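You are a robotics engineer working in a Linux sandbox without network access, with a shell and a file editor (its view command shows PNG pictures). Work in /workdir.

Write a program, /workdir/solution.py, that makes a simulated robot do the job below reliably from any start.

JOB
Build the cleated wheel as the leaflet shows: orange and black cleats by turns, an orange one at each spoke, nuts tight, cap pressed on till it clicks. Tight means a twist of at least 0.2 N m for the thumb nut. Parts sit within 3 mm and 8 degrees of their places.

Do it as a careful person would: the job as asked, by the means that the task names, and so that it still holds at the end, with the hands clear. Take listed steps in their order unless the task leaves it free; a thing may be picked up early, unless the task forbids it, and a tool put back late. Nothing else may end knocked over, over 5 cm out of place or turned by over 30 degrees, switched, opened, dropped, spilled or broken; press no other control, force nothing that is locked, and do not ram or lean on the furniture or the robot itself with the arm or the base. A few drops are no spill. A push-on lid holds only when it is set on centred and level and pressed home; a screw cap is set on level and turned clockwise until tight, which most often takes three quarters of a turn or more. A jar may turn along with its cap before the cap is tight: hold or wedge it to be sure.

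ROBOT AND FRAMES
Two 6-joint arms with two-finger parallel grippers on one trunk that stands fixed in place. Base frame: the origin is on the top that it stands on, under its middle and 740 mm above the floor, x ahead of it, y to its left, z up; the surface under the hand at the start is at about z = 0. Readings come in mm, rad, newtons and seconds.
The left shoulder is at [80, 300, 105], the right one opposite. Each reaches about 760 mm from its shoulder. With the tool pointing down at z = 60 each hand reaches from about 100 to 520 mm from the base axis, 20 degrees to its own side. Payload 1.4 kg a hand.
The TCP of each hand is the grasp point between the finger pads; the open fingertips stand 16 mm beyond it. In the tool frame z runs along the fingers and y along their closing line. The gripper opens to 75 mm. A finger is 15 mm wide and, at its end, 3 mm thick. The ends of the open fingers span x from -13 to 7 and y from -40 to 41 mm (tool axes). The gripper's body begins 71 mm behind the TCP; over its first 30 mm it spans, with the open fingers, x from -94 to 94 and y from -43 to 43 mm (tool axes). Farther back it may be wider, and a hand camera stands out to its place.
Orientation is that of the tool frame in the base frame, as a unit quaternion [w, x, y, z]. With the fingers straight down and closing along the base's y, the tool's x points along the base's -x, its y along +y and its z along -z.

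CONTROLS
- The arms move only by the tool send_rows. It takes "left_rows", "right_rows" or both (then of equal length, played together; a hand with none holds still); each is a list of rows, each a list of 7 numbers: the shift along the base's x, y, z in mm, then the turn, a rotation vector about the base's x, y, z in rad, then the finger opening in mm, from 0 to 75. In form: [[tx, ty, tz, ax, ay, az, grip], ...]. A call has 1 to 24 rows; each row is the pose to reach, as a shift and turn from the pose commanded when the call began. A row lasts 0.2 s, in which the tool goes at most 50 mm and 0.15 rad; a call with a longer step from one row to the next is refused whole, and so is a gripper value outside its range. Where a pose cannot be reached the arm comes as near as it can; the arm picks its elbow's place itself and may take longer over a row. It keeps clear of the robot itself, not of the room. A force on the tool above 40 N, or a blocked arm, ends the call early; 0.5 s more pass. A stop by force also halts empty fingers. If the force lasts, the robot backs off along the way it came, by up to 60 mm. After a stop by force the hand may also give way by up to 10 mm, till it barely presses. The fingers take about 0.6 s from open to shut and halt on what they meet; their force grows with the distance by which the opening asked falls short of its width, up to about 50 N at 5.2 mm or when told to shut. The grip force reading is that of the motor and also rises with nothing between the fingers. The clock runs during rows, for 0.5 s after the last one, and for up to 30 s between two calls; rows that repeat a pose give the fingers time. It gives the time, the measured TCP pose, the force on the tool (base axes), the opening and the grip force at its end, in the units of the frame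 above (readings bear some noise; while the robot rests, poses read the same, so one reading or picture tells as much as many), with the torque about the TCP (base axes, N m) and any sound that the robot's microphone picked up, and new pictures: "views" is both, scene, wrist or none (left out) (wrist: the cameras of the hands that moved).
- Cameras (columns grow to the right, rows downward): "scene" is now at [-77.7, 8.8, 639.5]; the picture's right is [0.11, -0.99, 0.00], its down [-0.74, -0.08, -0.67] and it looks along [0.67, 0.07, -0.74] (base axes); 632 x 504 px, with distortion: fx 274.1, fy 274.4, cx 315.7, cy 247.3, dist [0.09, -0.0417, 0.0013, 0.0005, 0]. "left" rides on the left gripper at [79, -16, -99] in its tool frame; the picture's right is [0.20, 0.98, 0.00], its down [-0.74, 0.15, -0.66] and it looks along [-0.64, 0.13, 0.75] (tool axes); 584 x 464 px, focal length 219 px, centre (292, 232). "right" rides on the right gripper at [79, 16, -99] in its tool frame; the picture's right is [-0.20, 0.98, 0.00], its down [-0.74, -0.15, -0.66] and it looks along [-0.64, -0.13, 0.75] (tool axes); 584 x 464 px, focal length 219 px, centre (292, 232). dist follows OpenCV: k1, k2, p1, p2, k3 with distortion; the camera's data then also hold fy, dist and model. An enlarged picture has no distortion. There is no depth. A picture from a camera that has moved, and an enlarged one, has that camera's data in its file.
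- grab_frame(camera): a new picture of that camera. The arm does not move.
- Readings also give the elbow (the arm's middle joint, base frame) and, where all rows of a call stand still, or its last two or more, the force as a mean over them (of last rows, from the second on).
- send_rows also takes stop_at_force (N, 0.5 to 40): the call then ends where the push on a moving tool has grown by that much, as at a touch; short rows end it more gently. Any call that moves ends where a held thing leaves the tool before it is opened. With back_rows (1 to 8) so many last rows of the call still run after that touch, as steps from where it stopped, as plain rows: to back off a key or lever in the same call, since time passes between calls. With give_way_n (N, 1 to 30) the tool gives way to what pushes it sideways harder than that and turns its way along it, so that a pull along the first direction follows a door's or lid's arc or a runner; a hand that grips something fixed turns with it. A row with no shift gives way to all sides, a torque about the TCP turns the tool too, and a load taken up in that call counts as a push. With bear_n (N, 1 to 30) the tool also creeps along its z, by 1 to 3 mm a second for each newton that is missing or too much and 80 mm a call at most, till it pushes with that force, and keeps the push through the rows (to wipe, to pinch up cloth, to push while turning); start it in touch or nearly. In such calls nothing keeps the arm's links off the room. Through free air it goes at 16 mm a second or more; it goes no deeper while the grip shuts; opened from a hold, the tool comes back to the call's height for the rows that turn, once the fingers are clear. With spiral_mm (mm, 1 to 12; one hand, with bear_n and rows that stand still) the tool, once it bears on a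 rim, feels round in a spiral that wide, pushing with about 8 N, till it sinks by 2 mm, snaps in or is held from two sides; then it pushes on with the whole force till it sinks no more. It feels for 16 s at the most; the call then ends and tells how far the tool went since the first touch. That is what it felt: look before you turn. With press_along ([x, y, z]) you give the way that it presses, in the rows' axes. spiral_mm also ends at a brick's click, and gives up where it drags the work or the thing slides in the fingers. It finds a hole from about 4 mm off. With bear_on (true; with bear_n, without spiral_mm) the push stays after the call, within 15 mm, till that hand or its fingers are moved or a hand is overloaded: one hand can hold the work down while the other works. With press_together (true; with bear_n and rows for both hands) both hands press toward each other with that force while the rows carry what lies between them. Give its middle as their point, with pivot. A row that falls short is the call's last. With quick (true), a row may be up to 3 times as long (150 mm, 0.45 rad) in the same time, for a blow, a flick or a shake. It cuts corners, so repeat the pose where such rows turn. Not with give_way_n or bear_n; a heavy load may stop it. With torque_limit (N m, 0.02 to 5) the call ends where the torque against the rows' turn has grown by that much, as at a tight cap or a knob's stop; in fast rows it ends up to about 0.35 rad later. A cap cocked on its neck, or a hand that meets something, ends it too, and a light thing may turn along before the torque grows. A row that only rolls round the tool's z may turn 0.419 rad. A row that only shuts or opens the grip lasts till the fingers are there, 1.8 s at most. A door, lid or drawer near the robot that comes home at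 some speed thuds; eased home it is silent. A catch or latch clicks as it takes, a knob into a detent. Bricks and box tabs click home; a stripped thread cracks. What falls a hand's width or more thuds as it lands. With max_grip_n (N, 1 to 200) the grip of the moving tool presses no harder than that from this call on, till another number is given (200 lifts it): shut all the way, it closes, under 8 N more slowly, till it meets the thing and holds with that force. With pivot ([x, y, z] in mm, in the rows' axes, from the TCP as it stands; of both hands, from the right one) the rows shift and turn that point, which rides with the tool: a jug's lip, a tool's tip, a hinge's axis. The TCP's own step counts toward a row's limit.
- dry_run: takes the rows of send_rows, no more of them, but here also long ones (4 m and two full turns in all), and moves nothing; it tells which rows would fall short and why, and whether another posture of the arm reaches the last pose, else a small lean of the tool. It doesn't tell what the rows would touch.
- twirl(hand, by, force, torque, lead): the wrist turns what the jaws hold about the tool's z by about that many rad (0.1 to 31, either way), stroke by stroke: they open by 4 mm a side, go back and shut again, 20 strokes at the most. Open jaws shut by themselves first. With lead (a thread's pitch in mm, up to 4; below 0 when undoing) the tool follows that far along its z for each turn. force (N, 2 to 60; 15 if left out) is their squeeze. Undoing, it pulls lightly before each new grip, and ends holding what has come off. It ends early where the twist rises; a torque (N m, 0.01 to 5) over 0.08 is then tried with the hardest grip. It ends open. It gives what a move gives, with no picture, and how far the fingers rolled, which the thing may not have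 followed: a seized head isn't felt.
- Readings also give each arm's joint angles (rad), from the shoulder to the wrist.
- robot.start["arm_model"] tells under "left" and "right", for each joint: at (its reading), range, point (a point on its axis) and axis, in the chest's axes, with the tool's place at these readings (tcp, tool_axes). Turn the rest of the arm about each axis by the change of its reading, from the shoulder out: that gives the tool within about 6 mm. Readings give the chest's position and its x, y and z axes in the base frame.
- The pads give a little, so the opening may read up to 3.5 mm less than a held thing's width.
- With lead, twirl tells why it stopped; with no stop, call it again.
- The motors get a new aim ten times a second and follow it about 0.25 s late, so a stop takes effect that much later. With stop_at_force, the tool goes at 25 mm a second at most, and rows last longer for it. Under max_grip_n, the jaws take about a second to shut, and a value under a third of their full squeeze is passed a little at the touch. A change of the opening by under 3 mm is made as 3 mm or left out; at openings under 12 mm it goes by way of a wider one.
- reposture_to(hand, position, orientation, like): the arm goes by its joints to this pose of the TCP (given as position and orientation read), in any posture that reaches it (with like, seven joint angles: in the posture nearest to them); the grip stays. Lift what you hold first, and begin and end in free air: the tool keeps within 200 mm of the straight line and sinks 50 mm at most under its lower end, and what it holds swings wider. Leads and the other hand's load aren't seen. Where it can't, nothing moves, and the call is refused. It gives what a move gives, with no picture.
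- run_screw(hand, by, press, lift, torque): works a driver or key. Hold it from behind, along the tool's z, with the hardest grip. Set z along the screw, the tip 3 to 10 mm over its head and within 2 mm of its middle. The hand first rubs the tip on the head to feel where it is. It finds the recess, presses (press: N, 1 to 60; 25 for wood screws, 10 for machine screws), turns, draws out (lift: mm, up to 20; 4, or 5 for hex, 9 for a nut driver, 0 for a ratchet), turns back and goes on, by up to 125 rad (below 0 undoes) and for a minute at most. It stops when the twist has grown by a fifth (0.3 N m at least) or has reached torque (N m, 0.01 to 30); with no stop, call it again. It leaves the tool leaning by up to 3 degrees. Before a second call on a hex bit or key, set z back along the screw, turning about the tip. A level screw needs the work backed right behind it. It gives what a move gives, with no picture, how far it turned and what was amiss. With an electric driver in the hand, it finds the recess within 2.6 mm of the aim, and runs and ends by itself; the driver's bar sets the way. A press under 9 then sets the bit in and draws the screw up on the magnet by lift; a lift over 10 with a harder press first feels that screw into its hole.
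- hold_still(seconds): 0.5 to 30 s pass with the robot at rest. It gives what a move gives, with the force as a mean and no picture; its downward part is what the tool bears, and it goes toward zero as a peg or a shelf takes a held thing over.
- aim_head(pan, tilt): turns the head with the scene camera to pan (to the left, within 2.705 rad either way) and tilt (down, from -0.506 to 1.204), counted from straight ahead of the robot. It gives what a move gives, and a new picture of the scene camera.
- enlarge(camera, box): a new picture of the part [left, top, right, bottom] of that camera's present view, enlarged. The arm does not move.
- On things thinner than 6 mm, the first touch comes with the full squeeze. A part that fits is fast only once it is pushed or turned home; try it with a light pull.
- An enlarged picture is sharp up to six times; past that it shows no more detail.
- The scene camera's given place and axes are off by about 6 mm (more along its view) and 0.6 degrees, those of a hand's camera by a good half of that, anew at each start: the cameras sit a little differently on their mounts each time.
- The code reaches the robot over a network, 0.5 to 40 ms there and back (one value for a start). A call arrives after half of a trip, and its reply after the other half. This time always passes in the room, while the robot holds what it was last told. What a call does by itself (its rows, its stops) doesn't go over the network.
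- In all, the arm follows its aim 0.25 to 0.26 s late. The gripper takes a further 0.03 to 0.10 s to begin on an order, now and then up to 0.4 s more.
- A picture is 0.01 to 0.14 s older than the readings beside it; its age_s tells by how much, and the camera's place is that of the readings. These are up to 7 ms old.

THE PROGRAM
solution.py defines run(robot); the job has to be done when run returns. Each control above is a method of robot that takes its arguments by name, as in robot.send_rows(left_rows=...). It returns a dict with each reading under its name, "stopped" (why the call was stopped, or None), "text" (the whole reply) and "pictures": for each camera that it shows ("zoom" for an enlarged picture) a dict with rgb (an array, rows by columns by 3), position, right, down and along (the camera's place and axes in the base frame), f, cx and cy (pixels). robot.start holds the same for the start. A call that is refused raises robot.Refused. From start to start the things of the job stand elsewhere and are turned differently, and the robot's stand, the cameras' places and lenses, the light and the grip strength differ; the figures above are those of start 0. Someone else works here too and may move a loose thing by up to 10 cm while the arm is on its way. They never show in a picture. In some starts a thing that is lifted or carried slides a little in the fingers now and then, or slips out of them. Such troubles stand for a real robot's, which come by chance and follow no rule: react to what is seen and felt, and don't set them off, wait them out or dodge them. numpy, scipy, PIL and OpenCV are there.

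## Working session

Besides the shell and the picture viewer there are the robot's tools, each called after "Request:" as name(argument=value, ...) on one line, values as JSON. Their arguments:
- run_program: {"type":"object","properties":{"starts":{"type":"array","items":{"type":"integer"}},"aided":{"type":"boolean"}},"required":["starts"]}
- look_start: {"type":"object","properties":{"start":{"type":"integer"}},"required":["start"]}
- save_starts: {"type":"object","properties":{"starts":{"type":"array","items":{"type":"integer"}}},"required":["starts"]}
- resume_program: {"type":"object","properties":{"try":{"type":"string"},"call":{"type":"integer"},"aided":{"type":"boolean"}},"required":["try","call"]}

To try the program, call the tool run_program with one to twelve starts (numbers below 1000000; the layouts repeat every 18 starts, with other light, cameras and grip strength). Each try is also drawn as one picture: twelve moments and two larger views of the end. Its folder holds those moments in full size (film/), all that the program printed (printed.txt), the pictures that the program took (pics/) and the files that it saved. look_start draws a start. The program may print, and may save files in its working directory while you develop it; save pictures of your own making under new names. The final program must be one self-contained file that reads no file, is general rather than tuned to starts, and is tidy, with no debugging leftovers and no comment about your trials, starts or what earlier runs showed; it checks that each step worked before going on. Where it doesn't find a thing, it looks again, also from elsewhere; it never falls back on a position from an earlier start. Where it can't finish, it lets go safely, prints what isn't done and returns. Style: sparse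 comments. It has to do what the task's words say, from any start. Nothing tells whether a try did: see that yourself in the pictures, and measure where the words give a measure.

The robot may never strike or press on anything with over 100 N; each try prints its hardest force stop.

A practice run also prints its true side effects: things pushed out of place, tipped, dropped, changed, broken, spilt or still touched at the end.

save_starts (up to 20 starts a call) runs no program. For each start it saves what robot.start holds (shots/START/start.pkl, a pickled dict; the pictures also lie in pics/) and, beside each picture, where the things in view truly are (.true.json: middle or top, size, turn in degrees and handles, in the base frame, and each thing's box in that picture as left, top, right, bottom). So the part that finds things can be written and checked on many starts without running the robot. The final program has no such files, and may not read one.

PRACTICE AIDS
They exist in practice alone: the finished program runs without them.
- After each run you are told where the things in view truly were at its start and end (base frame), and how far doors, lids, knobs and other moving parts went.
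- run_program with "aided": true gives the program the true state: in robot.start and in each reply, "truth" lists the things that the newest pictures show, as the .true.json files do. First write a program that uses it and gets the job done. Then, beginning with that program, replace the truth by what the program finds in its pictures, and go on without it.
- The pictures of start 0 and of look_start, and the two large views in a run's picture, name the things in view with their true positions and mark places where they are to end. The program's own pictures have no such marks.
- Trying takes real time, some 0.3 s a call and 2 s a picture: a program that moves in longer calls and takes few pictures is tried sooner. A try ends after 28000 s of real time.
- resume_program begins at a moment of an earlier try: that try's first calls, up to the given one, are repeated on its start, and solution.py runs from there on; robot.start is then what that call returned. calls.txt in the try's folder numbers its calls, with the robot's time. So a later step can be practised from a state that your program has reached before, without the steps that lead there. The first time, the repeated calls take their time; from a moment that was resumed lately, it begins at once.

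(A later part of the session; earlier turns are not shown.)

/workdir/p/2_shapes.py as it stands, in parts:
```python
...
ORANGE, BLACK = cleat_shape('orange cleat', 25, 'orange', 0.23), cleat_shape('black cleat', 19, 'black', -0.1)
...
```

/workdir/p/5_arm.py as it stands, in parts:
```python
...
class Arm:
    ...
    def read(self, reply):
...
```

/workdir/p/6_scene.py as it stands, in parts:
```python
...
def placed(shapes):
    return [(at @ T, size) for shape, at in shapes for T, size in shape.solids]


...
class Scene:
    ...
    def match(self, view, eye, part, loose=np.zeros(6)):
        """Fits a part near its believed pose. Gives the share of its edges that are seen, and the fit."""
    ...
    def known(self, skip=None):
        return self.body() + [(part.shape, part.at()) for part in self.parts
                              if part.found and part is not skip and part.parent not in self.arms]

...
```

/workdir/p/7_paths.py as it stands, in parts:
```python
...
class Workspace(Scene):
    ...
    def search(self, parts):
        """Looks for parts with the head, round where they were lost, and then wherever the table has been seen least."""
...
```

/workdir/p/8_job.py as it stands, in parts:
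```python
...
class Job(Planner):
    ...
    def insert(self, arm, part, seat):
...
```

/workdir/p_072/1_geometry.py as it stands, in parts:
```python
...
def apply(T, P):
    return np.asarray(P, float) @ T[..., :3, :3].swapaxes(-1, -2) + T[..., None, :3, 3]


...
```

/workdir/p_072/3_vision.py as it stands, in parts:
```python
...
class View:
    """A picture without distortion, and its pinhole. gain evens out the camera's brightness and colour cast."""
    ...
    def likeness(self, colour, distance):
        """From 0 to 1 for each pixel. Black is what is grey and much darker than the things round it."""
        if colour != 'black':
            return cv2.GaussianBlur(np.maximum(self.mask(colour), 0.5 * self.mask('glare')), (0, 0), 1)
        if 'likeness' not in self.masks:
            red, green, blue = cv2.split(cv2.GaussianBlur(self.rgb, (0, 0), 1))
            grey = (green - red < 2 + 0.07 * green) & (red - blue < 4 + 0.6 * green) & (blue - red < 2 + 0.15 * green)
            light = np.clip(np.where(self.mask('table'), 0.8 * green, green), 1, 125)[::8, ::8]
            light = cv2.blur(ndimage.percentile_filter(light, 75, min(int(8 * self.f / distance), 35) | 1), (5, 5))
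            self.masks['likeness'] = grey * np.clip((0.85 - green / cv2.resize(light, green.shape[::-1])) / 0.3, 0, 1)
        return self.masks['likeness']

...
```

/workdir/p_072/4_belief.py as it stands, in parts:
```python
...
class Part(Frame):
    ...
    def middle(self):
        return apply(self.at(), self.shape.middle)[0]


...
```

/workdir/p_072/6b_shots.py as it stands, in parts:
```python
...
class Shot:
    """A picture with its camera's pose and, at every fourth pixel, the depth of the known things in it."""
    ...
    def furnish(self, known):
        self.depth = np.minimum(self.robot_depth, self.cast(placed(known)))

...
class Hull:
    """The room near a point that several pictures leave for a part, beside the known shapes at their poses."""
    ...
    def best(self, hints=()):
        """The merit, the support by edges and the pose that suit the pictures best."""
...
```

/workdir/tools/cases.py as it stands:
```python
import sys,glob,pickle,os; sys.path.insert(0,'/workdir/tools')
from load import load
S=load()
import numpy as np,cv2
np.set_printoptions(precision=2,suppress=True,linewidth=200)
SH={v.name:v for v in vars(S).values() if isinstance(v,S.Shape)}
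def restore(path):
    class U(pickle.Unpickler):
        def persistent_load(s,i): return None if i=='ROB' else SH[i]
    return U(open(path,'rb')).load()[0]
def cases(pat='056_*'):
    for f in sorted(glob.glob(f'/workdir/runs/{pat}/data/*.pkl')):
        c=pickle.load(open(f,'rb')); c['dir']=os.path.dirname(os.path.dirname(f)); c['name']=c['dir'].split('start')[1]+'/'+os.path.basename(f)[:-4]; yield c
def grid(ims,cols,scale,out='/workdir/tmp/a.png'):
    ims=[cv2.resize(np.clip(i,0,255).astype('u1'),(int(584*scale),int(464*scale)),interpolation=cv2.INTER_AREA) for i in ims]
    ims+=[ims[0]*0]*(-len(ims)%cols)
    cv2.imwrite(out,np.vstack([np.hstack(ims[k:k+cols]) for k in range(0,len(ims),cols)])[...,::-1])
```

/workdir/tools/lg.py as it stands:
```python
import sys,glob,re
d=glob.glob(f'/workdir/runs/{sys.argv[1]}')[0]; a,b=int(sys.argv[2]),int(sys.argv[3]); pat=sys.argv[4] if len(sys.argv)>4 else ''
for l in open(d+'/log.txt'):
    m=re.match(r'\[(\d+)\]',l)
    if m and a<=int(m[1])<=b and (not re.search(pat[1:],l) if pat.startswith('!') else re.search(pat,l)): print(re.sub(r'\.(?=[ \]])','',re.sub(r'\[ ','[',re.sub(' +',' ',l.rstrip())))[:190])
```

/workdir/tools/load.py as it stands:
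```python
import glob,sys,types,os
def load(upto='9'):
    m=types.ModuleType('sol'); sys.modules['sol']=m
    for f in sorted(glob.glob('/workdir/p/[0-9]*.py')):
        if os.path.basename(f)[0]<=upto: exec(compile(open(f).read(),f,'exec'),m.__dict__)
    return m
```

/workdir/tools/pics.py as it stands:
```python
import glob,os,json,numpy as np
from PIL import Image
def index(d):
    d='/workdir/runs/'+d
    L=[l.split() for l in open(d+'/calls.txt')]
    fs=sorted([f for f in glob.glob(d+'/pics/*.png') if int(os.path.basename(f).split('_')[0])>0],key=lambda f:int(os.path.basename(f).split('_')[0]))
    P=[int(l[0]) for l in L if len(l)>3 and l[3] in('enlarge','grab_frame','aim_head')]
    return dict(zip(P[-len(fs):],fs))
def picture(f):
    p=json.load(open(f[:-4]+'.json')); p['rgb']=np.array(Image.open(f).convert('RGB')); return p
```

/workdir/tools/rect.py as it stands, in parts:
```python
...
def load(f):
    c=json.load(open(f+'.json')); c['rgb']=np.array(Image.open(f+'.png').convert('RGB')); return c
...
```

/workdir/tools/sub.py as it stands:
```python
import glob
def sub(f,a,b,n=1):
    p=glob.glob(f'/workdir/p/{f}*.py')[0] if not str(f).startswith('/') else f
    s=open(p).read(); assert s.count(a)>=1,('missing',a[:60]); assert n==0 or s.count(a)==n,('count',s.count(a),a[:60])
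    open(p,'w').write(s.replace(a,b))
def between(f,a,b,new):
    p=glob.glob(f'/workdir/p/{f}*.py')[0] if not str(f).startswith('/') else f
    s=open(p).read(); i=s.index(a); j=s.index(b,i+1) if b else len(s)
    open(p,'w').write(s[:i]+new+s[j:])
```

```bash
cd /workdir; cat > tools/replay.py <<'E'
"""replays logged scans for black cleats offline"""
import sys,re; sys.path.insert(0,'/workdir/tools')
from cases import *
from pics import *
from numpy.linalg import norm
vec=lambda s:np.array([float(v) for v in s.split()])
def listing(d):
    out=[];L=open(f'/workdir/runs/{d}/log.txt').read().split('\n'); pick=None; at=None
    for i,l in enumerate(L):
        m=re.search(r'move \w+ \d+ \[(.*?)\]',l)
        if m: at=vec(m[1])
        if ' PICK ' in l: pick=at
        m=re.match(r'\[(\d+)\] HULL black cleat (\d+) \[(.*?)\] (\S+) merit (\S+) sup (\S+) \[(.*?)\]',l)
        if m and int(m[2])<=5:
            t=next((vec(k[1]) for x in L[i:] for k in [re.search(r'LOCATE black cleat \[.*?\] True \[(.*?)\]',x)] if k),None)
            if d=='079_start237' and 1228<int(m[1])<2740: t=np.array([263,-203,23.])
            out.append(dict(d=d,n=int(m[1]),k=int(m[2]),point=vec(m[3]),radius=float(m[4]),merit=float(m[5]),sup=float(m[6]),got=vec(m[7]),truth=t,pick=pick))
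    return out
def build(c):
    d='/workdir/runs/'+c['d']; ix=index(c['d']); M=pickle.load(open(d+'/m.pkl','rb'))
    cks=[int(os.path.basename(f)[:-4]) for f in glob.glob(d+'/ck/*.pkl')]
    job=restore(f"{d}/ck/{max(k for k in cks if k<c['n'])}.pkl")
    for p in job.parts:
        if p.lost and not p.seat: p.found=False
    min([p for p in job.cleats[6:] if not p.seat],key=lambda p:norm((p.middle()-c['pick'])[:2])).found=False
    shots=[]
    for n in [n for n in ix if n<=c['n']][-c['k']:]:
        ms=[m for m in M if m['n']==n]; p=picture(ix[n])
        if ms: m=ms[-1]; v=S.View(p,m['gain']); cam=m['cam']
        else:
            m=[m for m in M if m['n']<n and m['eye']!='scene'][-1]; v=S.View(p,m['gain']); cam=v.given@np.linalg.inv(m['given'])@m['cam']
            if v.size[0]>600: continue
        s=S.Shot(v,cam,[x for F in m['fingers'] for x in S.placed([(S.FINGER,cam@np.linalg.inv(m['cam'])@F)])]); s.furnish(job.known()); shots.append(s)
    return job,shots
def one(c):
    try: job,shots=build(c)
    except Exception as e: return f"{c['d']} {c['n']} ERR {e!r}"[:100]
    m,s,T=S.Hull(S.BLACK,shots,job.known(),c['point'],c['radius']).best()
    t=c['truth']; inside=t is not None and abs(t-c['point']).max()<c['radius']
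    e=lambda p:f'{norm(p-t):.0f}' if t is not None else '-'
    return f"{c['d']} {c['n']} r{c['radius']:.0f} {'IN ' if inside else 'out'} was {c['merit']:.2f}/{c['sup']:.2f}/e{e(c['got'])} now {m:.2f}/{s:.2f}/e{e(S.apply(T,S.BLACK.middle)[0])}"
if __name__=='__main__':
    from multiprocessing import Pool
    C=[c for d in sys.argv[1:] for c in listing(d)[:9]]
    with Pool(2) as p:
        for r in p.imap(one,C): print(r,flush=True)
E
python3 - <<'E'
import sys; sys.path.insert(0,'tools')
from sub import *
sub(3,"""            light = np.clip(""","""            grey |= (green < 52) & (green > np.maximum(red, blue))
            light = np.clip(""")
sub(3,"Black is what is grey and much darker than the things round it.","Black is grey, or tinged by the table, and much darker than the things round it.")
E
export OMP_NUM_THREADS=1 OPENBLAS_NUM_THREADS=1; time python3 tools/replay.py 079_start237 079_start246 079_start241 079_start242 071_start120 071_start133 068_start122 068_start123
```

```text
079_start237 964 r61 out was 0.17/0.29/e406 now 0.09/0.21/e405
079_start237 992 r115 IN  was 0.57/0.60/e1 now 0.56/0.58/e0
079_start237 1082 r61 out was 0.17/0.27/e348 now 0.13/0.28/e352
079_start237 1109 r115 IN  was 0.53/0.52/e1 now 0.53/0.52/e0
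079_start237 1249 r61 IN  was 0.11/0.28/e74 now 0.58/0.65/e1
079_start237 1265 r115 IN  was 0.19/0.36/e106 now 0.46/0.61/e1
079_start237 1300 r61 IN  was 0.13/0.29/e72 now 0.57/0.66/e1
079_start237 1314 r115 out was 0.17/0.32/e237 now 0.14/0.25/e193
079_start237 1344 r115 out was 0.12/0.21/e131 now 0.12/0.25/e140
079_start246 650 r115 IN  was 0.59/0.56/e0 now 0.58/0.56/e0
079_start246 774 r115 IN  was 0.55/0.53/e1 now 0.50/0.54/e0
079_start246 804 r90 IN  was 0.50/0.63/e1 now 0.52/0.60/e0
079_start246 902 r61 IN  was 0.57/0.63/e1 now 0.54/0.61/e1
079_start246 1033 r115 IN  was 0.40/0.58/e2 now 0.11/0.25/e177
079_start246 1091 r61 IN  was 0.48/0.65/e0 now 0.07/0.19/e75
079_start246 1195 r61 IN  was 0.50/0.64/e1 now 0.43/0.57/e1
079_start241 768 r61 IN  was 0.30/0.72/e0 now 0.50/0.65/e1
079_start242 759 r61 IN  was 0.31/0.70/e1 now 0.52/0.63/e1
071_start120 540 r61 out was 0.15/0.27/e793 now 0.10/0.20/e813
071_start120 554 r61 out was 0.14/0.28/e949 now 0.09/0.20/e969
071_start120 572 r115 IN  was 0.52/0.64/e0 now 0.50/0.62/e0
071_start120 623 r61 out was 0.16/0.27/e784 now 0.11/0.24/e831
071_start120 655 r61 out was 0.22/0.34/e537 now 0.12/0.24/e541
071_start120 686 r115 IN  was 0.58/0.64/e1 now 0.58/0.63/e0
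071_start133 664 r61 IN  was 0.56/0.65/e1 now 0.49/0.56/e1
068_start122 931 r61 IN  was 0.47/0.64/e1 now 0.49/0.58/e2
068_start123 638 r61 out was 0.07/0.25/e816 now 0.04/0.14/e758
068_start123 653 r61 out was 0.08/0.20/e567 now 0.07/0.17/e579
068_start123 672 r115 IN  was 0.49/0.54/e1 now 0.49/0.54/e1
real	0m53.928s
user	1m42.400s
sys	0m0.594s
```

```bash
cd /workdir; export OMP_NUM_THREADS=1 OPENBLAS_NUM_THREADS=1; cp p/3_vision.py tmp/3_new.py; sed -i 's/grey |= (green < 52)/grey |= (green < 0)/' p/3_vision.py; python3 tools/replay.py 079_start246; cp tmp/3_new.py p/3_vision.py; python3 tools/replay.py 057_start20 057_start23 058_start16 058_start20 058_start23 059_start105 061_start111
```

```text
079_start246 650 r115 IN  was 0.59/0.56/e0 now 0.58/0.56/e0
079_start246 774 r115 IN  was 0.55/0.53/e1 now 0.50/0.54/e0
079_start246 804 r90 IN  was 0.50/0.63/e1 now 0.47/0.58/e1
079_start246 902 r61 IN  was 0.57/0.63/e1 now 0.54/0.61/e1
079_start246 1033 r115 IN  was 0.40/0.58/e2 now 0.11/0.28/e178
079_start246 1091 r61 IN  was 0.48/0.65/e0 now 0.07/0.19/e76
079_start246 1195 r61 IN  was 0.50/0.64/e1 now 0.39/0.56/e1
057_start20 693 r61 out was 0.03/0.10/e664 now 0.05/0.19/e717
057_start20 708 r61 out was 0.04/0.16/e675 now 0.07/0.22/e670
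057_start20 728 r115 IN  was 0.44/0.62/e1 now 0.45/0.62/e1
057_start20 856 r61 out was 0.04/0.14/e710 now 0.08/0.29/e762
057_start20 873 r61 IN  was 0.50/0.63/e0 now 0.51/0.63/e0
057_start23 433 r90 IN  was 0.33/0.50/e0 now 0.33/0.49/e0
058_start16 555 r61 IN  was 0.55/0.62/e0 now 0.36/0.52/e63
058_start16 585 r90 IN  was 0.53/0.63/e1 now 0.54/0.60/e1
058_start16 685 r61 IN  was 0.58/0.63/e0 now 0.37/0.49/e0
058_start16 869 r61 IN  was 0.51/0.62/e1 now 0.14/0.40/e1
058_start20 916 r61 out was 0.03/0.12/e669 now 0.08/0.25/e632
058_start20 932 r61 out was 0.08/0.23/e666 now 0.05/0.19/e668
058_start20 952 r115 IN  was 0.59/0.58/e1 now 0.59/0.58/e1
058_start20 1083 r61 out was 0.04/0.13/e675 now 0.04/0.14/e669
058_start20 1099 r61 out was 0.07/0.20/e652 now 0.08/0.25/e753
058_start20 1118 r115 IN  was 0.48/0.52/e1 now 0.48/0.52/e0
058_start23 807 r61 out was 0.11/0.20/e495 now 0.10/0.18/e490
058_start23 825 r61 out was 0.12/0.26/e345 now 0.20/0.28/e350
058_start23 838 r115 IN  was 0.56/0.55/e0 now 0.54/0.53/e0
059_start105 849 r61 IN  was 0.55/0.62/e0 now 0.27/0.38/e3
061_start111 355 r61 out was 0.06/0.20/e868 now 0.06/0.18/e808
061_start111 371 r61 IN  was 0.52/0.62/e1 now 0.56/0.63/e1
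061_start111 498 r61 out was 0.06/0.24/e869 now 0.07/0.19/e862
061_start111 514 r61 IN  was 0.53/0.64/e1 now 0.62/0.64/e0
```

```bash
cd /workdir; python3 tools/lg.py 079_start246 880 1130 "PLAN|TROUBLE|HULL|LOCATE|SHOVE|DROPPED|PICK|SETDOWN|KNOCKED|CHECK|send_rows|SEATED" | cut -c1-220
```

```text
[880] send_rows ['heard: thud'] None
[880] DROPPED black cleat [231 -261 209]
[880] TROUBLE dropped
[902] HULL black cleat 5 [264 -376 10] 61 merit 0.57 sup 0.63 [261 -355 20]
[917] HULL black cleat 10 [261 -355 20] 51 merit 0.61 sup 0.68 [261 -355 20]
[917] LOCATE black cleat [264 -376 10] True [261.1 -355 19.5] [0.61 0.79 -0 ]
[918] CHECKPOINT FALLEN 918 cpu 291
[921] PLAN black cleat 5.45 right 73 132.0 [0 0 50 0 0 20]
[931] PICK 19.0 [7.85 7.22 6.74] 18.0
[955] SEATED [-0.6 -0.55 -1.11 0.92 -1.41 -9.2 ]
[955] CHECKPOINT 955 cpu 298
[955] CHECKPOINT FALLEN 955 cpu 298
[971] PLAN black cleat 12.82 right 1138 90.0 [0 0 50 0 0 20]
[971] SHOVE [-31.06 -115.91 0 ] 61.0 [[-0.97, -0.26, 0.0, 159.28], [-0.26, 0.97, 0.0, -370.25], [-0.0, -0.0, -1.0, 21.34]]
[978] send_rows ["right hand out of reach, approached as far as the arm can: row 4 (row 4: the arm would meet the robot's body; short by 3.0 mm and 0.0 rad)"] None
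[979] TROUBLE the right arm stopped: out of reach
[982] CHECKPOINT FALLEN 982 cpu 313
[999] PLAN black cleat 13.65 right 1138 88.0 [0 0 50 0 0 20]
[999] SHOVE [-31.06 -115.91 0 ] 61.0 [[-0.97, -0.26, 0.0, 159.19], [-0.26, 0.97, 0.0, -370.42], [-0.0, 0.0, -1.0, 21.68]]
[1007] TROUBLE the black cleat cannot be gripped where it lies
[1033] HULL black cleat 5 [113 -469 20] 115 merit 0.40 sup 0.58 [141 -451 6]
[1048] HULL black cleat 10 [141 -451 6] 51 merit 0.44 sup 0.63 [141 -451 8]
[1048] LOCATE black cleat [113 -469 20] True [140.5 -451 7.7] [0.82 0.58 -0 ]
[1052] PLAN black cleat 6.67 right 50 54.0 [0 0 50 0 0 20]
[1064] PICK 19.0 [2.45 2.56 2.78] 18.2
[1069] send_rows ['heard: thud, thud'] None
[1069] DROPPED black cleat [217 -442 140]
[1069] TROUBLE dropped
[1091] HULL black cleat 5 [344 -492 10] 61 merit 0.48 sup 0.65 [344 -493 9]
[1105] HULL black cleat 10 [344 -493 9] 51 merit 0.42 sup 0.69 [344 -493 9]
[1105] LOCATE black cleat [344 -492 10] True [343.7 -493.1 9.1] [0.5 -0.87 0.01]
[1106] CHECKPOINT FALLEN 1106 cpu 361
[1109] PLAN black cleat 11.96 right 172 90.0 [0 0 50 0 0 20]
[1117] PICK 45.0 [72 72 72] 44.7
[1120] SETDOWN [[0.0, -0.5, 0.87, 368.51], [0.0, 0.87, 0.5, -479.25], [-1.0, 0.0, 0.0, 19.0]]
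[1128] CHECKPOINT FALLEN 1128 cpu 366
```

```bash
cd /workdir; export OMP_NUM_THREADS=1 OPENBLAS_NUM_THREADS=1; sed -i 's/grey |= (green < 52)/grey |= (green < 0)/' p/3_vision.py; python3 tools/replay.py 058_start16 059_start105; cp tmp/3_new.py p/3_vision.py; grep -n "grey" p/3_vision.py; python3 tools/lg.py 079_start246 1800 1850 | grep -v "match#" | cut -c1-200 | head -40; python3 tools/lg.py 079_start242 1560 1720 "PLAN|TROUBLE|PECK|SINK|RIM|SEATED|miss|send_rows" | cut -c1-150 | head -120
```

```text
058_start16 555 r61 IN  was 0.55/0.62/e0 now 0.32/0.52/e63
058_start16 585 r90 IN  was 0.53/0.63/e1 now 0.50/0.59/e1
058_start16 685 r61 IN  was 0.58/0.63/e0 now 0.34/0.49/e0
058_start16 869 r61 IN  was 0.51/0.62/e1 now 0.13/0.39/e1
059_start105 849 r61 IN  was 0.55/0.62/e0 now 0.26/0.39/e2
65:        """From 0 to 1 for each pixel. Black is grey, or tinged by the table, and much darker than the things round it."""
70:            grey = (green - red < 2 + 0.07 * green) & (red - blue < 4 + 0.6 * green) & (blue - red < 2 + 0.15 * green)
71:            grey |= (green < 52) & (green > np.maximum(red, blue))
74:            self.masks['likeness'] = grey * np.clip((0.85 - green / cv2.resize(light, green.shape[::-1])) / 0.3, 0, 1)
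[1800] match right drum hidden
[1801] miss [-0.86 -0.8 19.02 -40.71 39.31 -11.95]
[1802] move right 1 [300 -125 135] err [-0 1 -0.6] [5 3 -0 -3 2 2] F [-0.9 0.2 -1.3]
[1805] match right drum hidden
[1806] miss [0.62 0.92 19.91 1.64 -13.25 -4.02]
[1807] move right 2 [300 -125 118] err [2 3.4 10.7] [-3 -9 -10 -8 -40 2] F [-0.4 -0.6 2.6]
[1807] PECK [-4.08 3.21 15.53 19.37 42.28 5.43]
[1808] match right drum hidden
[1810] miss [-3.8 4.37 17.39 38.97 40.68 -11.23]
[1810] RIM [-3.8 4.62 16.65 37.64 44.06 -9.95]
[1811] move right 1 [298 -124 134] err [0.4 0.3 -2.3] [0 8 4 -8 -3 -3] F [-0.6 -0.3 -0.9]
[1812] match right drum hidden
[1814] miss [0.14 -1.38 19.48 -37.1 -66.02 167.38]
[1815] move right 1 [298 -124 133] err [0.6 0.1 -0.2] [3 3 -5 5 6 5] F [0.3 0.3 0.4]
[1817] match right drum hidden
[1818] miss [-1.15 0.61 20.08 -9.29 11.75 -3.28]
[1819] move right 2 [297 -124 117] err [3.9 4.2 11.6] [3 -1 -19 -16 -30 -1] F [-0.7 -0.5 2.9]
[1819] PECK [-6.22 4.44 16.34 31.55 32.33 15.53]
[1820] match right drum hidden
[1822] miss [-6.29 4.93 17.34 43.34 28.47 12.14]
[1822] RIM [-6.28 5.09 16.67 39.55 31.3 11.07]
[1823] move right 1 [296 -126 134] err [0.7 -0.7 2 ] [-7 6 -9 11 -9 -13] F [-0.1 0.7 -1.5]
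[1824] match right drum hidden
[1826] miss [1.43 -0.61 22.98 14.11 -4.78 3.04]
[1827] move right 2 [297 -126 117] err [3.5 3.3 11.5] [-3 -5 -12 -19 -39 6] F [-0.8 -0.2 3 ]
[1827] PECK [-3.43 3.45 16.31 25.05 42.16 7.2 ]
[1828] match right drum hidden
[1830] miss [-2.49 4.93 17.31 30.35 42.01 4.16]
[1830] RIM [-2.5 5.12 16.71 27.96 45.11 4.33]
[1831] move right 1 [297 -124 134] err [-0.1 0.4 -0.3] [3 -5 6 -9 3 7] F [-0.4 -0.1 -1.3]
[1832] match right drum hidden
[1834] miss [-1.55 0.52 22.25 37.47 21.48 83.52]
[1834] TROUBLE the right arm cannot reach
[1835] grip right (0,) 24.8 53.6
[1837] move right 6 [297 -124 184] err [0 0.1 -0.6] [0 1 1 -0 0 1] F [0.7 0.8 -1.6]
[1837] SETDOWN [[-0.5, -0.87, 0.0, 316.0], [0.87, -0.5, 0.0, -492.0], [0.0, 0.0, 1.0, 0.0]]
[1840] move right 2 [318 -486 77] err [1 0 -2] [-4 1 -2 -6 -14 -7] F [0.3 0.3 -0.9]
[1842] move right 4 [318 -486 37] err [0.4 0.7 -0.6] [-1 -1 -3 2 -10 5] F [0.3 0.4 -0.3]
[1844] move right 2 [318 -486 24] err [0.6 0.2 4.2] [2 -11 -4 12 4 -1] F [-1.9 1.6 5.3]
[1845] grip right (np.float64(35.8),) 35.5 0.1
[1564] PLAN bearing 0.64 right 0 0.0 [0 0 50 0 0 20]
[1574] SINK 0 11.5 [0.7 0.4 1.4] 8
[1575] SINK 0 11.5 [-0.7 1.2 4.6] 8
[1576] SINK 3 10.7 [-1.3 0.9 8.4] 8
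[1577] SINK 6 10.2 [-2.1 0.9 9.9] 8
[1578] SINK 9 9.7 [-2.4 1.3 14.6] 8
[1579] SINK 12 9.4 [-2.9 1.3 16.7] 8
[1580] SINK 15 8.6 [-2.6 0.6 20.6] 8
[1581] SINK 18 6.5 [-1.1 0.7 22.8] 8
[1582] SINK 21 3.8 [-2.7 0.9 25.3] 8
[1583] SINK 24 3.3 [-2.1 1.4 31.3] 8
[1583] SINK 18 3.3 [-2.1 1.4 31.3] 7
[1585] SINK 18 5.8 [-1.2 -0.2 22.9] 6
[1587] SINK 21 3.6 [-1 0.1 26.7] 6
[1589] SINK 24 3.1 [-2.4 1.3 27.9] 6
[1589] SINK 24 3.1 [-2.4 1.3 27.9] 5
[1591] SINK 24 3.4 [-1.2 0.3 27.5] 4
[1591] SINK 24 3.4 [-1.2 0.3 27.5] 3
[1593] SINK 24 3.2 [-1.5 0 29.5] 2
[1594] SINK 24 3.3 [-1.9 0.9 27.8] 1
[1600] SEATED [0.32 -0.02 10.97 -0.1 0.6 0 ]
[1603] PLAN bearing 0.64 right 0 0.0 [0 0 50 0 0 20]
[1608] SINK 0 11.9 [0.1 0.1 3.3] 8
[1609] SINK 0 11.3 [-1.6 1.1 4.6] 8
[1610] SINK 3 10.6 [-1.2 0.5 9.8] 8
[1611] SINK 6 10.1 [-1.6 1.1 11 ] 8
[1612] SINK 9 9.8 [-1.2 0.9 15.1] 8
[1613] SINK 12 9.4 [-3.4 0.5 16.2] 8
[1614] SINK 15 8.9 [-2.2 1.3 20.3] 8
[1615] SINK 18 6.5 [-2.2 -0.8 22.2] 8
[1616] SINK 21 3.7 [-1.5 1.1 24.6] 8
[1617] SINK 24 3.2 [-2.7 1.4 29.7] 8
[1617] SINK 18 3.2 [-2.7 1.4 29.7] 7
[1619] SINK 18 6.1 [-2 0.3 23.8] 6
[1621] SINK 21 3.4 [-2.8 -0.5 25.5] 6
[1623] SINK 24 2.9 [-2.1 0.6 29 ] 6
[1623] SINK 24 2.9 [-2.1 0.6 29 ] 5
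[1625] SINK 24 3.3 [-1.1 -1.6 26.8] 4
[1627] SINK 27 2.8 [-0.6 0 32.1] 4
[1627] SINK 27 2.8 [-0.6 0 32.1] 3
[1629] SINK 27 2.7 [-0.4 -1.6 30.6] 2
[1630] SINK 27 2.7 [-2.1 0.3 29 ] 1
[1636] SEATED [0.38 -0.02 11.05 0.18 0.72 0.01]
[1639] PLAN bearing 0.64 right 0 0.0 [0 0 50 0 0 20]
[1644] SINK 0 11.5 [1.3 -0.1 2 ] 8
[1645] SINK 0 11.2 [-1.2 0 4.8] 8
[1646] SINK 3 10.4 [-1.8 0.7 5.9] 8
[1647] SINK 6 10.0 [-1.3 -0.3 11 ] 8
[1648] SINK 9 9.6 [-2.2 -1.2 13.3] 8
[1649] SINK 12 9.3 [-2.2 -1.2 16 ] 8
[1650] SINK 15 8.6 [-0.8 1.5 20.4] 8
[1651] SINK 18 5.2 [-1.5 1.2 22.8] 8
[1652] SINK 18 4.7 [-1.9 1.1 22.9] 8
[1653] SINK 21 3.7 [-2.1 -0.5 24.6] 8
[1654] SINK 24 3.2 [-2.8 0.3 29.3] 8
[1654] SINK 18 3.2 [-2.8 0.3 29.3] 7
[1656] SINK 18 5.7 [-0.8 -1.8 22.5] 6
[1658] SINK 21 3.4 [-0.9 0.2 25.3] 6
[1660] SINK 24 3.0 [-2.2 0.7 28.9] 6
[1660] SINK 24 3.0 [-2.2 0.7 28.9] 5
[1662] SINK 24 3.1 [-1.8 -0.5 26.7] 4
[1664] SINK 27 2.5 [0.7 -0.2 33.3] 4
[1664] SINK 27 2.5 [0.7 -0.2 33.3] 3
[1666] SINK 27 2.5 [-0.1 0.2 32.6] 2
[1667] SINK 27 2.8 [-2 0.5 30.2] 1
[1673] SEATED [0.42 -0.04 11.01 0.44 0.77 0.01]
[1673] TROUBLE the bearing does not go home
[1679] SEATED [0.38 -0.09 10.7 0.44 1.19 0.02]
[1682] PLAN bearing 0.63 right 0 0.0 [0 0 50 0 0 20]
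[1688] SINK 0 12.0 [0.9 0.6 1 ] 8
[1689] SINK 0 11.6 [1.9 -0.4 3.9] 8
[1690] SINK 3 10.2 [-0.4 -0.9 8.7] 8
[1691] SINK 6 9.7 [0.3 -1.4 10.6] 8
[1692] SINK 9 9.6 [-0.6 -2.2 14.4] 8
[1693] SINK 12 9.1 [-0.2 -3 17.7] 8
[1694] SINK 15 8.7 [-0.4 -1.1 20.3] 8
[1695] SINK 18 7.3 [0.2 -1.5 21.8] 8
[1696] SINK 21 3.5 [-1.3 -0.7 24.1] 8
[1697] SINK 21 4.5 [0.1 0 24.7] 8
[1698] SINK 24 3.0 [0.6 -1.6 28.6] 8
[1700] SINK 18 6.5 [-0.6 -1.2 22.9] 7
[1702] SINK 21 4.3 [0 0.1 25.4] 7
[1704] SINK 24 3.2 [-1.6 1.3 27.9] 7
[1706] SINK 24 3.3 [0.5 -1.4 26.4] 6
[1708] SINK 27 2.3 [-0.3 -2.4 31.1] 6
[1710] SINK 27 2.6 [-1.2 -0.4 30.1] 5
[1710] SINK 27 2.6 [-1.2 -0.4 30.1] 4
[1712] SINK 27 2.6 [1.1 0.3 32 ] 3
[1712] SINK 27 2.6 [1.1 0.3 32 ] 2
[1713] SINK 27 2.9 [2 -1.7 32.6] 1
[1719] SEATED [0.34 -0.14 10.43 0.55 1.29 0.02]
```

```bash
cd /workdir; python3 tools/lg.py 079_start242 1500 1563 "PLAN|TROUBLE|PECK|SINK|RIM|SEATED|miss|send_rows|DROPPED|PICK" | cut -c1-150 | tail -40; echo ...; python3 tools/lg.py 079_start242 1720 1800 "PLAN|TROUBLE|PECK|SINK|RIM|SEATED|miss|send_rows" | cut -c1-150 | head -50; grep -n "def bearing\|^BEARING\|def plate\|^PLATE\|def drum" p/2_shapes.py
```

```text
[1501] miss [-2.29 0.04 57 1.68 3.67 0.8 ]
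[1505] miss [-0.03 -1.02 46.41 -9.91 7.09 -5.29]
[1509] miss [-0.24 -0.85 37.2 -8.71 10.31 -2.5 ]
[1521] miss [-0.45 0.4 42.61 -13.47 10.45 -7.31]
[1522] PECK [0.31 0.4 31.8 0.46 -10.74 -1.81]
[1523] SINK 0 31.4 [0.1 0.5 5 ] 8
[1524] SINK 3 30.7 [-1.2 0.2 4.3] 8
[1525] SINK 6 26.7 [-0.1 1.9 5.1] 8
[1526] SINK 6 26.1 [-1 0.6 9.1] 8
[1527] SINK 9 23.7 [-0.1 2.1 11.2] 8
[1528] SINK 12 15.7 [-0.1 0 10.5] 8
[1529] SINK 12 11.0 [-0.6 -1 10.9] 8
[1530] SINK 12 8.7 [-0.5 1 14.4] 8
[1531] SINK 15 8.1 [-2 2 16.3] 8
[1532] SINK 18 7.3 [-1.4 1.1 18.8] 8
[1534] SINK 12 7.8 [-0.5 1.3 16.4] 7
[1536] SINK 15 7.0 [-1.6 1.6 16.8] 7
[1538] SINK 18 6.5 [-0.7 2.4 20 ] 7
[1540] SINK 18 6.8 [-1.4 1.6 19.7] 6
[1542] SINK 18 6.7 [0 0.6 18.3] 5
[1544] SINK 18 6.4 [-1.1 1.2 19.4] 4
[1546] SINK 18 6.5 [0.2 0.5 17.9] 3
[1548] SINK 21 5.7 [-1 1.5 21.6] 3
[1550] SINK 21 5.7 [-1.8 1.3 21 ] 2
[1551] SINK 21 3.2 [-0.3 0.4 20.8] 1
[1554] miss [3.9 0.94 8.23 -0.1 -16.93 -40.51]
[1559] SEATED [0.28 -0.01 11.25 -0.36 0.62 0 ]
...
[1722] PLAN bearing 0.63 right 0 0.0 [0 0 50 0 0 20]
[1728] SINK 0 11.7 [1.2 -0.4 0.5] 8
[1729] SINK 0 11.2 [0.8 -1 2.6] 8
[1730] SINK 3 10.3 [0.6 -0.7 6.6] 8
[1731] SINK 6 9.7 [0 -1.6 10 ] 8
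[1732] SINK 9 7.4 [0.3 -0.8 11.2] 8
[1733] SINK 12 -0.6 [-0.8 -0.9 13.5] 8
[1734] SINK 12 -0.6 [1.2 0 16.5] 8
[1735] SINK 15 -1.4 [0.7 -0.1 20.9] 8
[1736] SINK 18 -2.7 [0.6 -0.5 23 ] 8
[1737] SINK 21 -5.7 [1.5 -0.5 25.6] 8
[1738] SINK 24 -6.6 [0.8 0.5 26.6] 8
[1739] SINK 27 -7.4 [-0.5 -2.4 31.7] 8
[1741] SINK 21 -6.2 [-1 0.8 25.6] 7
[1743] SINK 24 -7.2 [-0.6 1.6 29.6] 7
[1745] SINK 24 -6.8 [1 -1.9 28 ] 6
[1747] SINK 24 -7.1 [-0.8 -0.8 27.3] 5
[1747] SINK 24 -7.1 [-0.8 -0.8 27.3] 4
[1749] SINK 24 -7.2 [-1 0.6 29.8] 3
[1749] SINK 24 -7.2 [-1 0.6 29.8] 2
[1750] SINK 24 -7.1 [-0.2 -0.6 27.9] 1
[1756] SEATED [0.3 -0.18 0.37 0.71 1.35 0.02]
[1761] PLAN cap 1.76 left 2 20.0 [0 0 50 0 0 20]
[1777] miss [1.33 0.43 34.28 6.73 -13.64 -5.05]
[1780] miss [0.87 0.54 20.85 8.34 -2.65 -3.01]
[1784] miss [0.1 1.64 16.53 -0.31 -4.84 -1.39]
[1789] miss [-0.22 0.62 12.72 0.84 -0.65 0.86]
[1790] PECK [0.33 0.2 7.51 7.08 -13.18 0.53]
[1791] SINK 0 2.4 [-0.4 0 0.5] 8
[1792] SINK 0 1.6 [-0.2 1.4 2.3] 8
[1793] SINK 3 0.5 [-0.5 1.4 6.7] 8
[1794] SINK 6 -0.5 [-1.1 1.3 10.6] 8
[1795] send_rows ['heard: snap'] None
[1795] SINK 9 -2.1 [-1.1 1.2 10.8] 8
[1799] miss [0.09 0.08 0.29 12.04 -7.01 -9.09]
185:def drum_shape():
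269:def plate_shape():
353:BEARING = round_shape('bearing', [(14, 0, 13), (18, 12.5, 22)],
359:BEARING.pressed_at((0, 0, 22), 24)
```

```bash
cd /workdir; sed -n 150,360p p/2_shapes.py
```

```text
    return np.r_[values, np.negative(values)]


def stand_shape():
    s = Shape('stand', 76, 3, (0, 0, 50))
    s.outline(box(69.6, 69.6), 7.9)
    s.outline(box(69.6, 69.6), 1)
    s.fill(s.inside(box(69.6, 69.6)), 0, 7.9)
    for bolt in box(59.07, 59.07)[:4]:
        s.outline(polar(5.3, np.radians(np.arange(30, 391, 60))) + bolt, 10.2, 1)
    s.ring(75.7, DISC_TOP, bright=1)
    s.ring(75.8, 29)
    s.fill(s.within(75.7), 29, DISC_TOP)
    s.ring(19, 77.5)
    s.ring(17, 79.5)
    s.fill(s.within(17), 0, 79.5)
    s.pitch = 2
    posts = [(19, DISC_TOP, 77.5, (0, 0)), (4.9, 79.5, SPINDLE_TOP - 1.5, (0, 0))]
    for r, low, high, at in posts + [(3, DISC_TOP, STUD_TOP - 1.5, at) for at in STUDS]:
        s.ring(r, low, at)
        s.tube(r, low, high, at)
        s.fill(s.within(r, at), 0, high)
        s.solid(0, high + 2, r, at=at)
    s.ring(3.9, SPINDLE_TOP)
    for at in STUDS:
        s.ring(1.87, STUD_TOP, at)
    s.solid(0, 8, half=(70, 70))
    s.solid(0, 10, half=(64, 64))
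    s.solid(0, DISC_TOP, 60)
    s.solid(28, DISC_TOP, 76)
    s.colours = [('pale', 34, np.vstack([circle(35), circle(62)])), ('not pale', 34, circle(88)),
                 ('blue', 8, np.vstack([box(66, 50)[:4], box(50, 66)[:4], box(66, 66)[:4]]))]
    return s


def drum_shape():
    s = Shape('drum', 76, 3.5, (0, 0, 23), 3)
    half = np.array([(65.4, 6.38), (70.7, 6.38), (70.7, 3.43)])
    arc = polar(74.93, np.linspace(0.0458, np.pi / 6 - 0.0458, 5))
    segment = np.vstack([half, arc, turned(half[::-1] * (1, -1), np.pi / 6)])
    wall = s.within(65.7) & ~s.within(61.85) | s.within(26) & ~s.within(19.45)
    for a in angles(12):
        outline = turned(segment, a)
        wall |= s.inside(outline)
        s.outline(outline, 46, 1)
        s.outline(turned([(65.4, -4), (65.4, 4)], a), 46, 1)
        s.outline(outline[3:8], 0)
        for corner in outline[[3, 7]]:
            s.line((*corner, 3), (*corner, 43))
        s.solids.append((turn(Z, a) @ shift((68, 0, 23)), (7, 20, 23, 0)))
    s.fill(wall, 0, 46)
    s.ring(61.85, 46, bright=-1)
    s.ring(26, 45.7, bright=1)
    s.ring(19.45, 45.7, bright=-1)
    s.pitch = 2
    for a, at in zip(THIRDS, STUDS):
        s.ring(3.4, 27.7, at, -1)
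        s.ring(8, 27.7, at, 1)
        for side in ([(27, -3), (40, -3)], [(40, 3), (27, 3)]):
            s.outline(turned(side, a), 27.7, 1)
        s.fill((s.within(8, at) | s.inside(turned(box(19, 3) + (44, 0), a))) & ~s.within(3.4, at), 0, 27.7)
    s.solid(0, 46, 26)
    s.solid(0, 28, 62)
    s.colours = [('pale', 46, circle(68)), ('pale', 46, circle(22)), ('not pale', 46, circle(92)),
                 ('not pale', 40, np.vstack([polar(40, THIRDS + a) for a in (0.7, 1.05, 1.4)]))]
    s.grips.add((0, 0, 40), 52, angles(36)[:12], (0, 10, 20, 28, 35), pad=8)
    s.pressed_at((0, 0, 46), 42)
    s.weight = 2.5
    return s


def cleat_shape(name, length, colour, dip):
    s = Shape(name, 26, 1.5, (length / 2, 0, 22.5))
    half = np.array([(0, -6), (4, -6), (4, -3), (10, -3), (10, -7), (length, -3.5)])
    outline = np.vstack([half, half[::-1] * (1, -1), half[:1]])
    faces = unit(np.cross(level(np.diff(outline, axis=0), 0), Z))
    for a, b, face in zip(outline, outline[1:], faces):
        s.fillet((*a, 45), (*b, 45), face, Z, 0.8)
        s.fillet((*a, 0), (*b, 0), face, -Z, 0.8)
    s.pitch = 2.5
    for k in (0, 1, 4, 5, 6, 7, 10, 11):
        s.fillet((*outline[k], 0), (*outline[k], 45), faces[k - 1], faces[k], 0.8)
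    s.fill(cv2.erode(s.inside(outline).astype('u1'), None), 0.2, 44.8)
    s.solid(0, 45, half=(5, 7), at=(5, 0))
    s.solid(0, 45, half=(length / 2, 3.5), at=(length / 2, 0))
    s.colours = [(colour, 45, [(2, -3), (2, 3), (7, 0), (13, -3), (13, 3), (length - 3, 0)])]
    s.symmetry = shift(s.middle) @ turn(X, angles(2)) @ shift(-s.middle)
    s.grips.add((10, 0, 37), 14, angles(2), range(-20, 41, 10))
    s.grips.add((length / 2, 0, 37), length, both_ways(np.pi / 2), range(-20, 41, 10), cost=0.25)
    for z, tilts, cost in ((36, (48, 54, 60), 0.5), (24, (75, 90), 0.5), (38, (70, 80, 90, 105), 0.8)):
        s.grips.add((10, 0, z), 14, angles(2), both_ways(*tilts), pad=11, cost=cost)
        s.grips.add((length / 2, 0, z), length, both_ways(*np.pi / 2 + np.array([0, dip, -dip])), both_ways(*tilts), pad=11, cost=cost)
    s.grips.add((10, 0, 22.5), 45, angles(24), [90], pad=11, cost=0.8, rolls=[90])
    for z, (yaw, tilt) in itertools.product((22.5, 30, 38), ((0, 90), (np.pi, -90))):
        s.grips.add((4.5, 0, z), 12, [yaw], [tilt], pad=11, cost=1.2)
        s.grips.add((10, 0, z), 14, [yaw], [-tilt], pad=13, cost=1.5)
    s.pressed_at((7, 0, 45), 0)
    for attitude in (turn(Y, dip) @ turn(X, np.pi / 2), turn(Y, np.pi / 2), turn(Y, -np.pi / 2)):
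        s.lies(attitude)
    return s


def rack_shape():
    s = Shape('cleat holder', 103, 4, (0, 0, 10))
    s.outline(box(99.6, 74.8), 4)
    s.solid(0, 4, half=(100, 75))
    s.fill(s.inside(box(99.6, 74.8)), 0, 3)
    for at in POCKETS:
        outer, inner = box(15.9, 10.9) + at, box(13.5, 8) + at
        s.outline(outer, 12.7, 1)
        s.outline(inner, 12.7, -1)
        s.fill(s.inside(outer) & ~s.inside(inner), 4, 12.7)
        s.solid(0, 13, half=(16, 11), at=at)
    s.colours = [('orange', 38, POCKETS[:6]), ('dark', 38, POCKETS[6:]),
                 ('not table', 4, lattice((-94, -50, 0, 50, 94), (-68, -25, 25, 68))),
                 ('not dark', 4, lattice((-50, 0, 50), (-68, -25, 25, 68)))]
    return s


def plate_shape():
    s = Shape('clamp plate', 77, 3, (0, 0, 4), 3)
    disc = s.within(76) & ~s.within(14.43)
    for r, z in ((76, 4), (76, 0.3), (18.9, 15.5), (14.43, 15.5), (14.43, 0.3)):
        s.ring(r, z)
    windows = polar(-45.7, THIRDS)
    for r, at in [(14.15, at) for at in windows] + [(3.7, at) for at in STUDS]:
        s.ring(r, 4, at)
        s.ring(r, 0.3, at)
        disc &= ~s.within(r, at)
    s.fill(disc, 0, 4)
    s.fill(disc & s.within(18.9), 0, 15.5)
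    s.solid(0, 4, 76)
    s.solid(0, 16, 19)
    s.colours = [('blue', 4, circle(68)), ('blue', 4, circle(27)), ('not blue', 4, circle(86)),
                 ('not blue', 4, np.vstack([circle(7, 6) + at for at in windows]))]
    s.grips.add((0, 0, 11.5), 38, angles(36)[:12], (0, 10, 20, 28, 35, 42), pad=11)
    s.pressed_at((0, 0, 16), 30)
    s.weight = 1.6
    return s


def round_shape(name, steps, rings, colours, head, foot, pitch=1.5):
    """A turned part from its steps (radius, low, high) and the rings (radius, height, bright) that show on it.

    head and foot are the height and width to grip it at from above and from below.
    """
    s = Shape(name, steps[-1][0] + 1, pitch, (0, 0, steps[-1][2] / 2), 24)
    for r, low, high in steps:
        s.tube(r, low + 1, high - 1)
        s.fill(s.within(r), low, high - 1)
        s.solid(low, high, r)
    for r, z, bright in rings:
        s.ring(r, z, bright=bright)
    s.colours = colours
    s.grips.add(head[0] * Z, head[1], [0], (0, 10, 20, 28, 35, 42, 45, 48), pad=10.5)
    s.grips.add(head[0] * Z, head[1], [0, 0.13], (*range(-52, 0, 7), *both_ways(60, 75, 90, 105)), pad=11, cost=0.5)
    s.grips.add(foot[0] * Z, foot[1], [0], (180, *both_ways(120, 132, 135, 138, 160)), pad=11, cost=0.5)
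    s.grips.add(s.middle, steps[-1][2], [0], [90], pad=11, cost=0.8, rolls=(90, -90))
    s.lies(turn(Y, np.pi / 2 - np.arctan2(steps[-1][0] - steps[0][0], steps[-1][1])))
    s.lies(turn(Y, np.pi))
    s.lies(turn(Y, 1.72))  # let go like this, one that was upside down topples onto its side
    return s


def leaflet_shape():
    s = Shape('leaflet', 1, 1)
    s.big = True
    s.solid(0, 300, half=(3, 212), lean=0.52)
    s.solid(0, 200, half=(50, 212), at=(165, 0))
    across = np.linspace(-200, 200, 21)
    s.colours = [('pale', 8, lattice([5], across)), ('pale', 100, lattice([57], across)),
                 ('table', 0, lattice([-12], across)), ('not pale', 8, lattice([0, 15], (-235, -225, 225, 235)))]
    return s


def finger_shape():
    """In these axes x is the tool's x, y runs along the finger and z out from its pad."""
    s = Shape('finger', 72, 2)
    inner = [(5.9, 14.1), (-5, 13.9), (-20, 0.4), (-35, -17.9), (-47.3, -32.2), (-55.2, -42.3)]
    inner = [(x, y, 0.046 * (12.5 - y)) for x, y in inner]
    outer = [inner[0], (5.8, 14.1, 2.9), (5.5, -12.4, 7.8), (6, -49.1, 22.7)]
    for a, b in [*zip(inner, inner[1:]), *zip(outer, outer[1:])]:
        s.line(a, b)
    face = s.inside([corner[:2] for corner in inner] + [(-60, -70), (6, -70)])
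    s.fill(face, 0.046 * (12.5 - s.y), np.interp(s.y, (-49, -12.4, 14), (22.7, 7.8, 2.9)))
    return s


def robot_shapes():
    post, foot = Shape('camera post', 1, 1), Shape('foot of an arm', 1, 1)
    post.solid(0, 30, 52)
    post.solid(0, 500, half=(28, 28), lean=-0.38)
    foot.solid(-105, -101, half=(38, 102))
    foot.solid(-105, 35, 42)
    return post, foot


STAND, DRUM, RACK, PLATE = stand_shape(), drum_shape(), rack_shape(), plate_shape()
LEAFLET, FINGER, (POST, FOOT) = leaflet_shape(), finger_shape(), robot_shapes()
ORANGE, BLACK = cleat_shape('orange cleat', 25, 'orange', 0.23), cleat_shape('black cleat', 19, 'black', -0.1)
NUT = round_shape('thumb nut', [(7.8, 0, 16), (12.8, 15, 25)],
                  [(12.35, 25, 0), (3.1, 25, 0), (12.8, 15, 0), (7.8, 0.5, 0), (3.5, 0, 0)],
                  [('brass', 24, circle(8)), ('not brass', 24, circle(32))], (20, 26), (6, 16))
BEARING = round_shape('bearing', [(14, 0, 13), (18, 12.5, 22)],
                      [(18, 21, 0), (13.4, 22, -1), (8, 22, 1), (5.3, 21, -1), (18, 12.5, 0), (14, 0.5, 0), (6, 0, 0)],
                      [('drab', 22, np.vstack([circle(7), circle(11), circle(14)])), ('table', 16, circle(36))],
                      (18, 36), (4, 28), 2)
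CAP = round_shape('cap', [(12.82, 0, 16)], [(10.05, 16, 0), (12.82, 12.3, 0), (12.82, 0.5, 0), (6, 0, 0)],
                  [('red', 15, circle(7)), ('not red', 15, circle(30))], (9.5, 26), (5, 26))
BEARING.pressed_at((0, 0, 22), 24)
CAP.pressed_at((0, 0, 16), 8)
```

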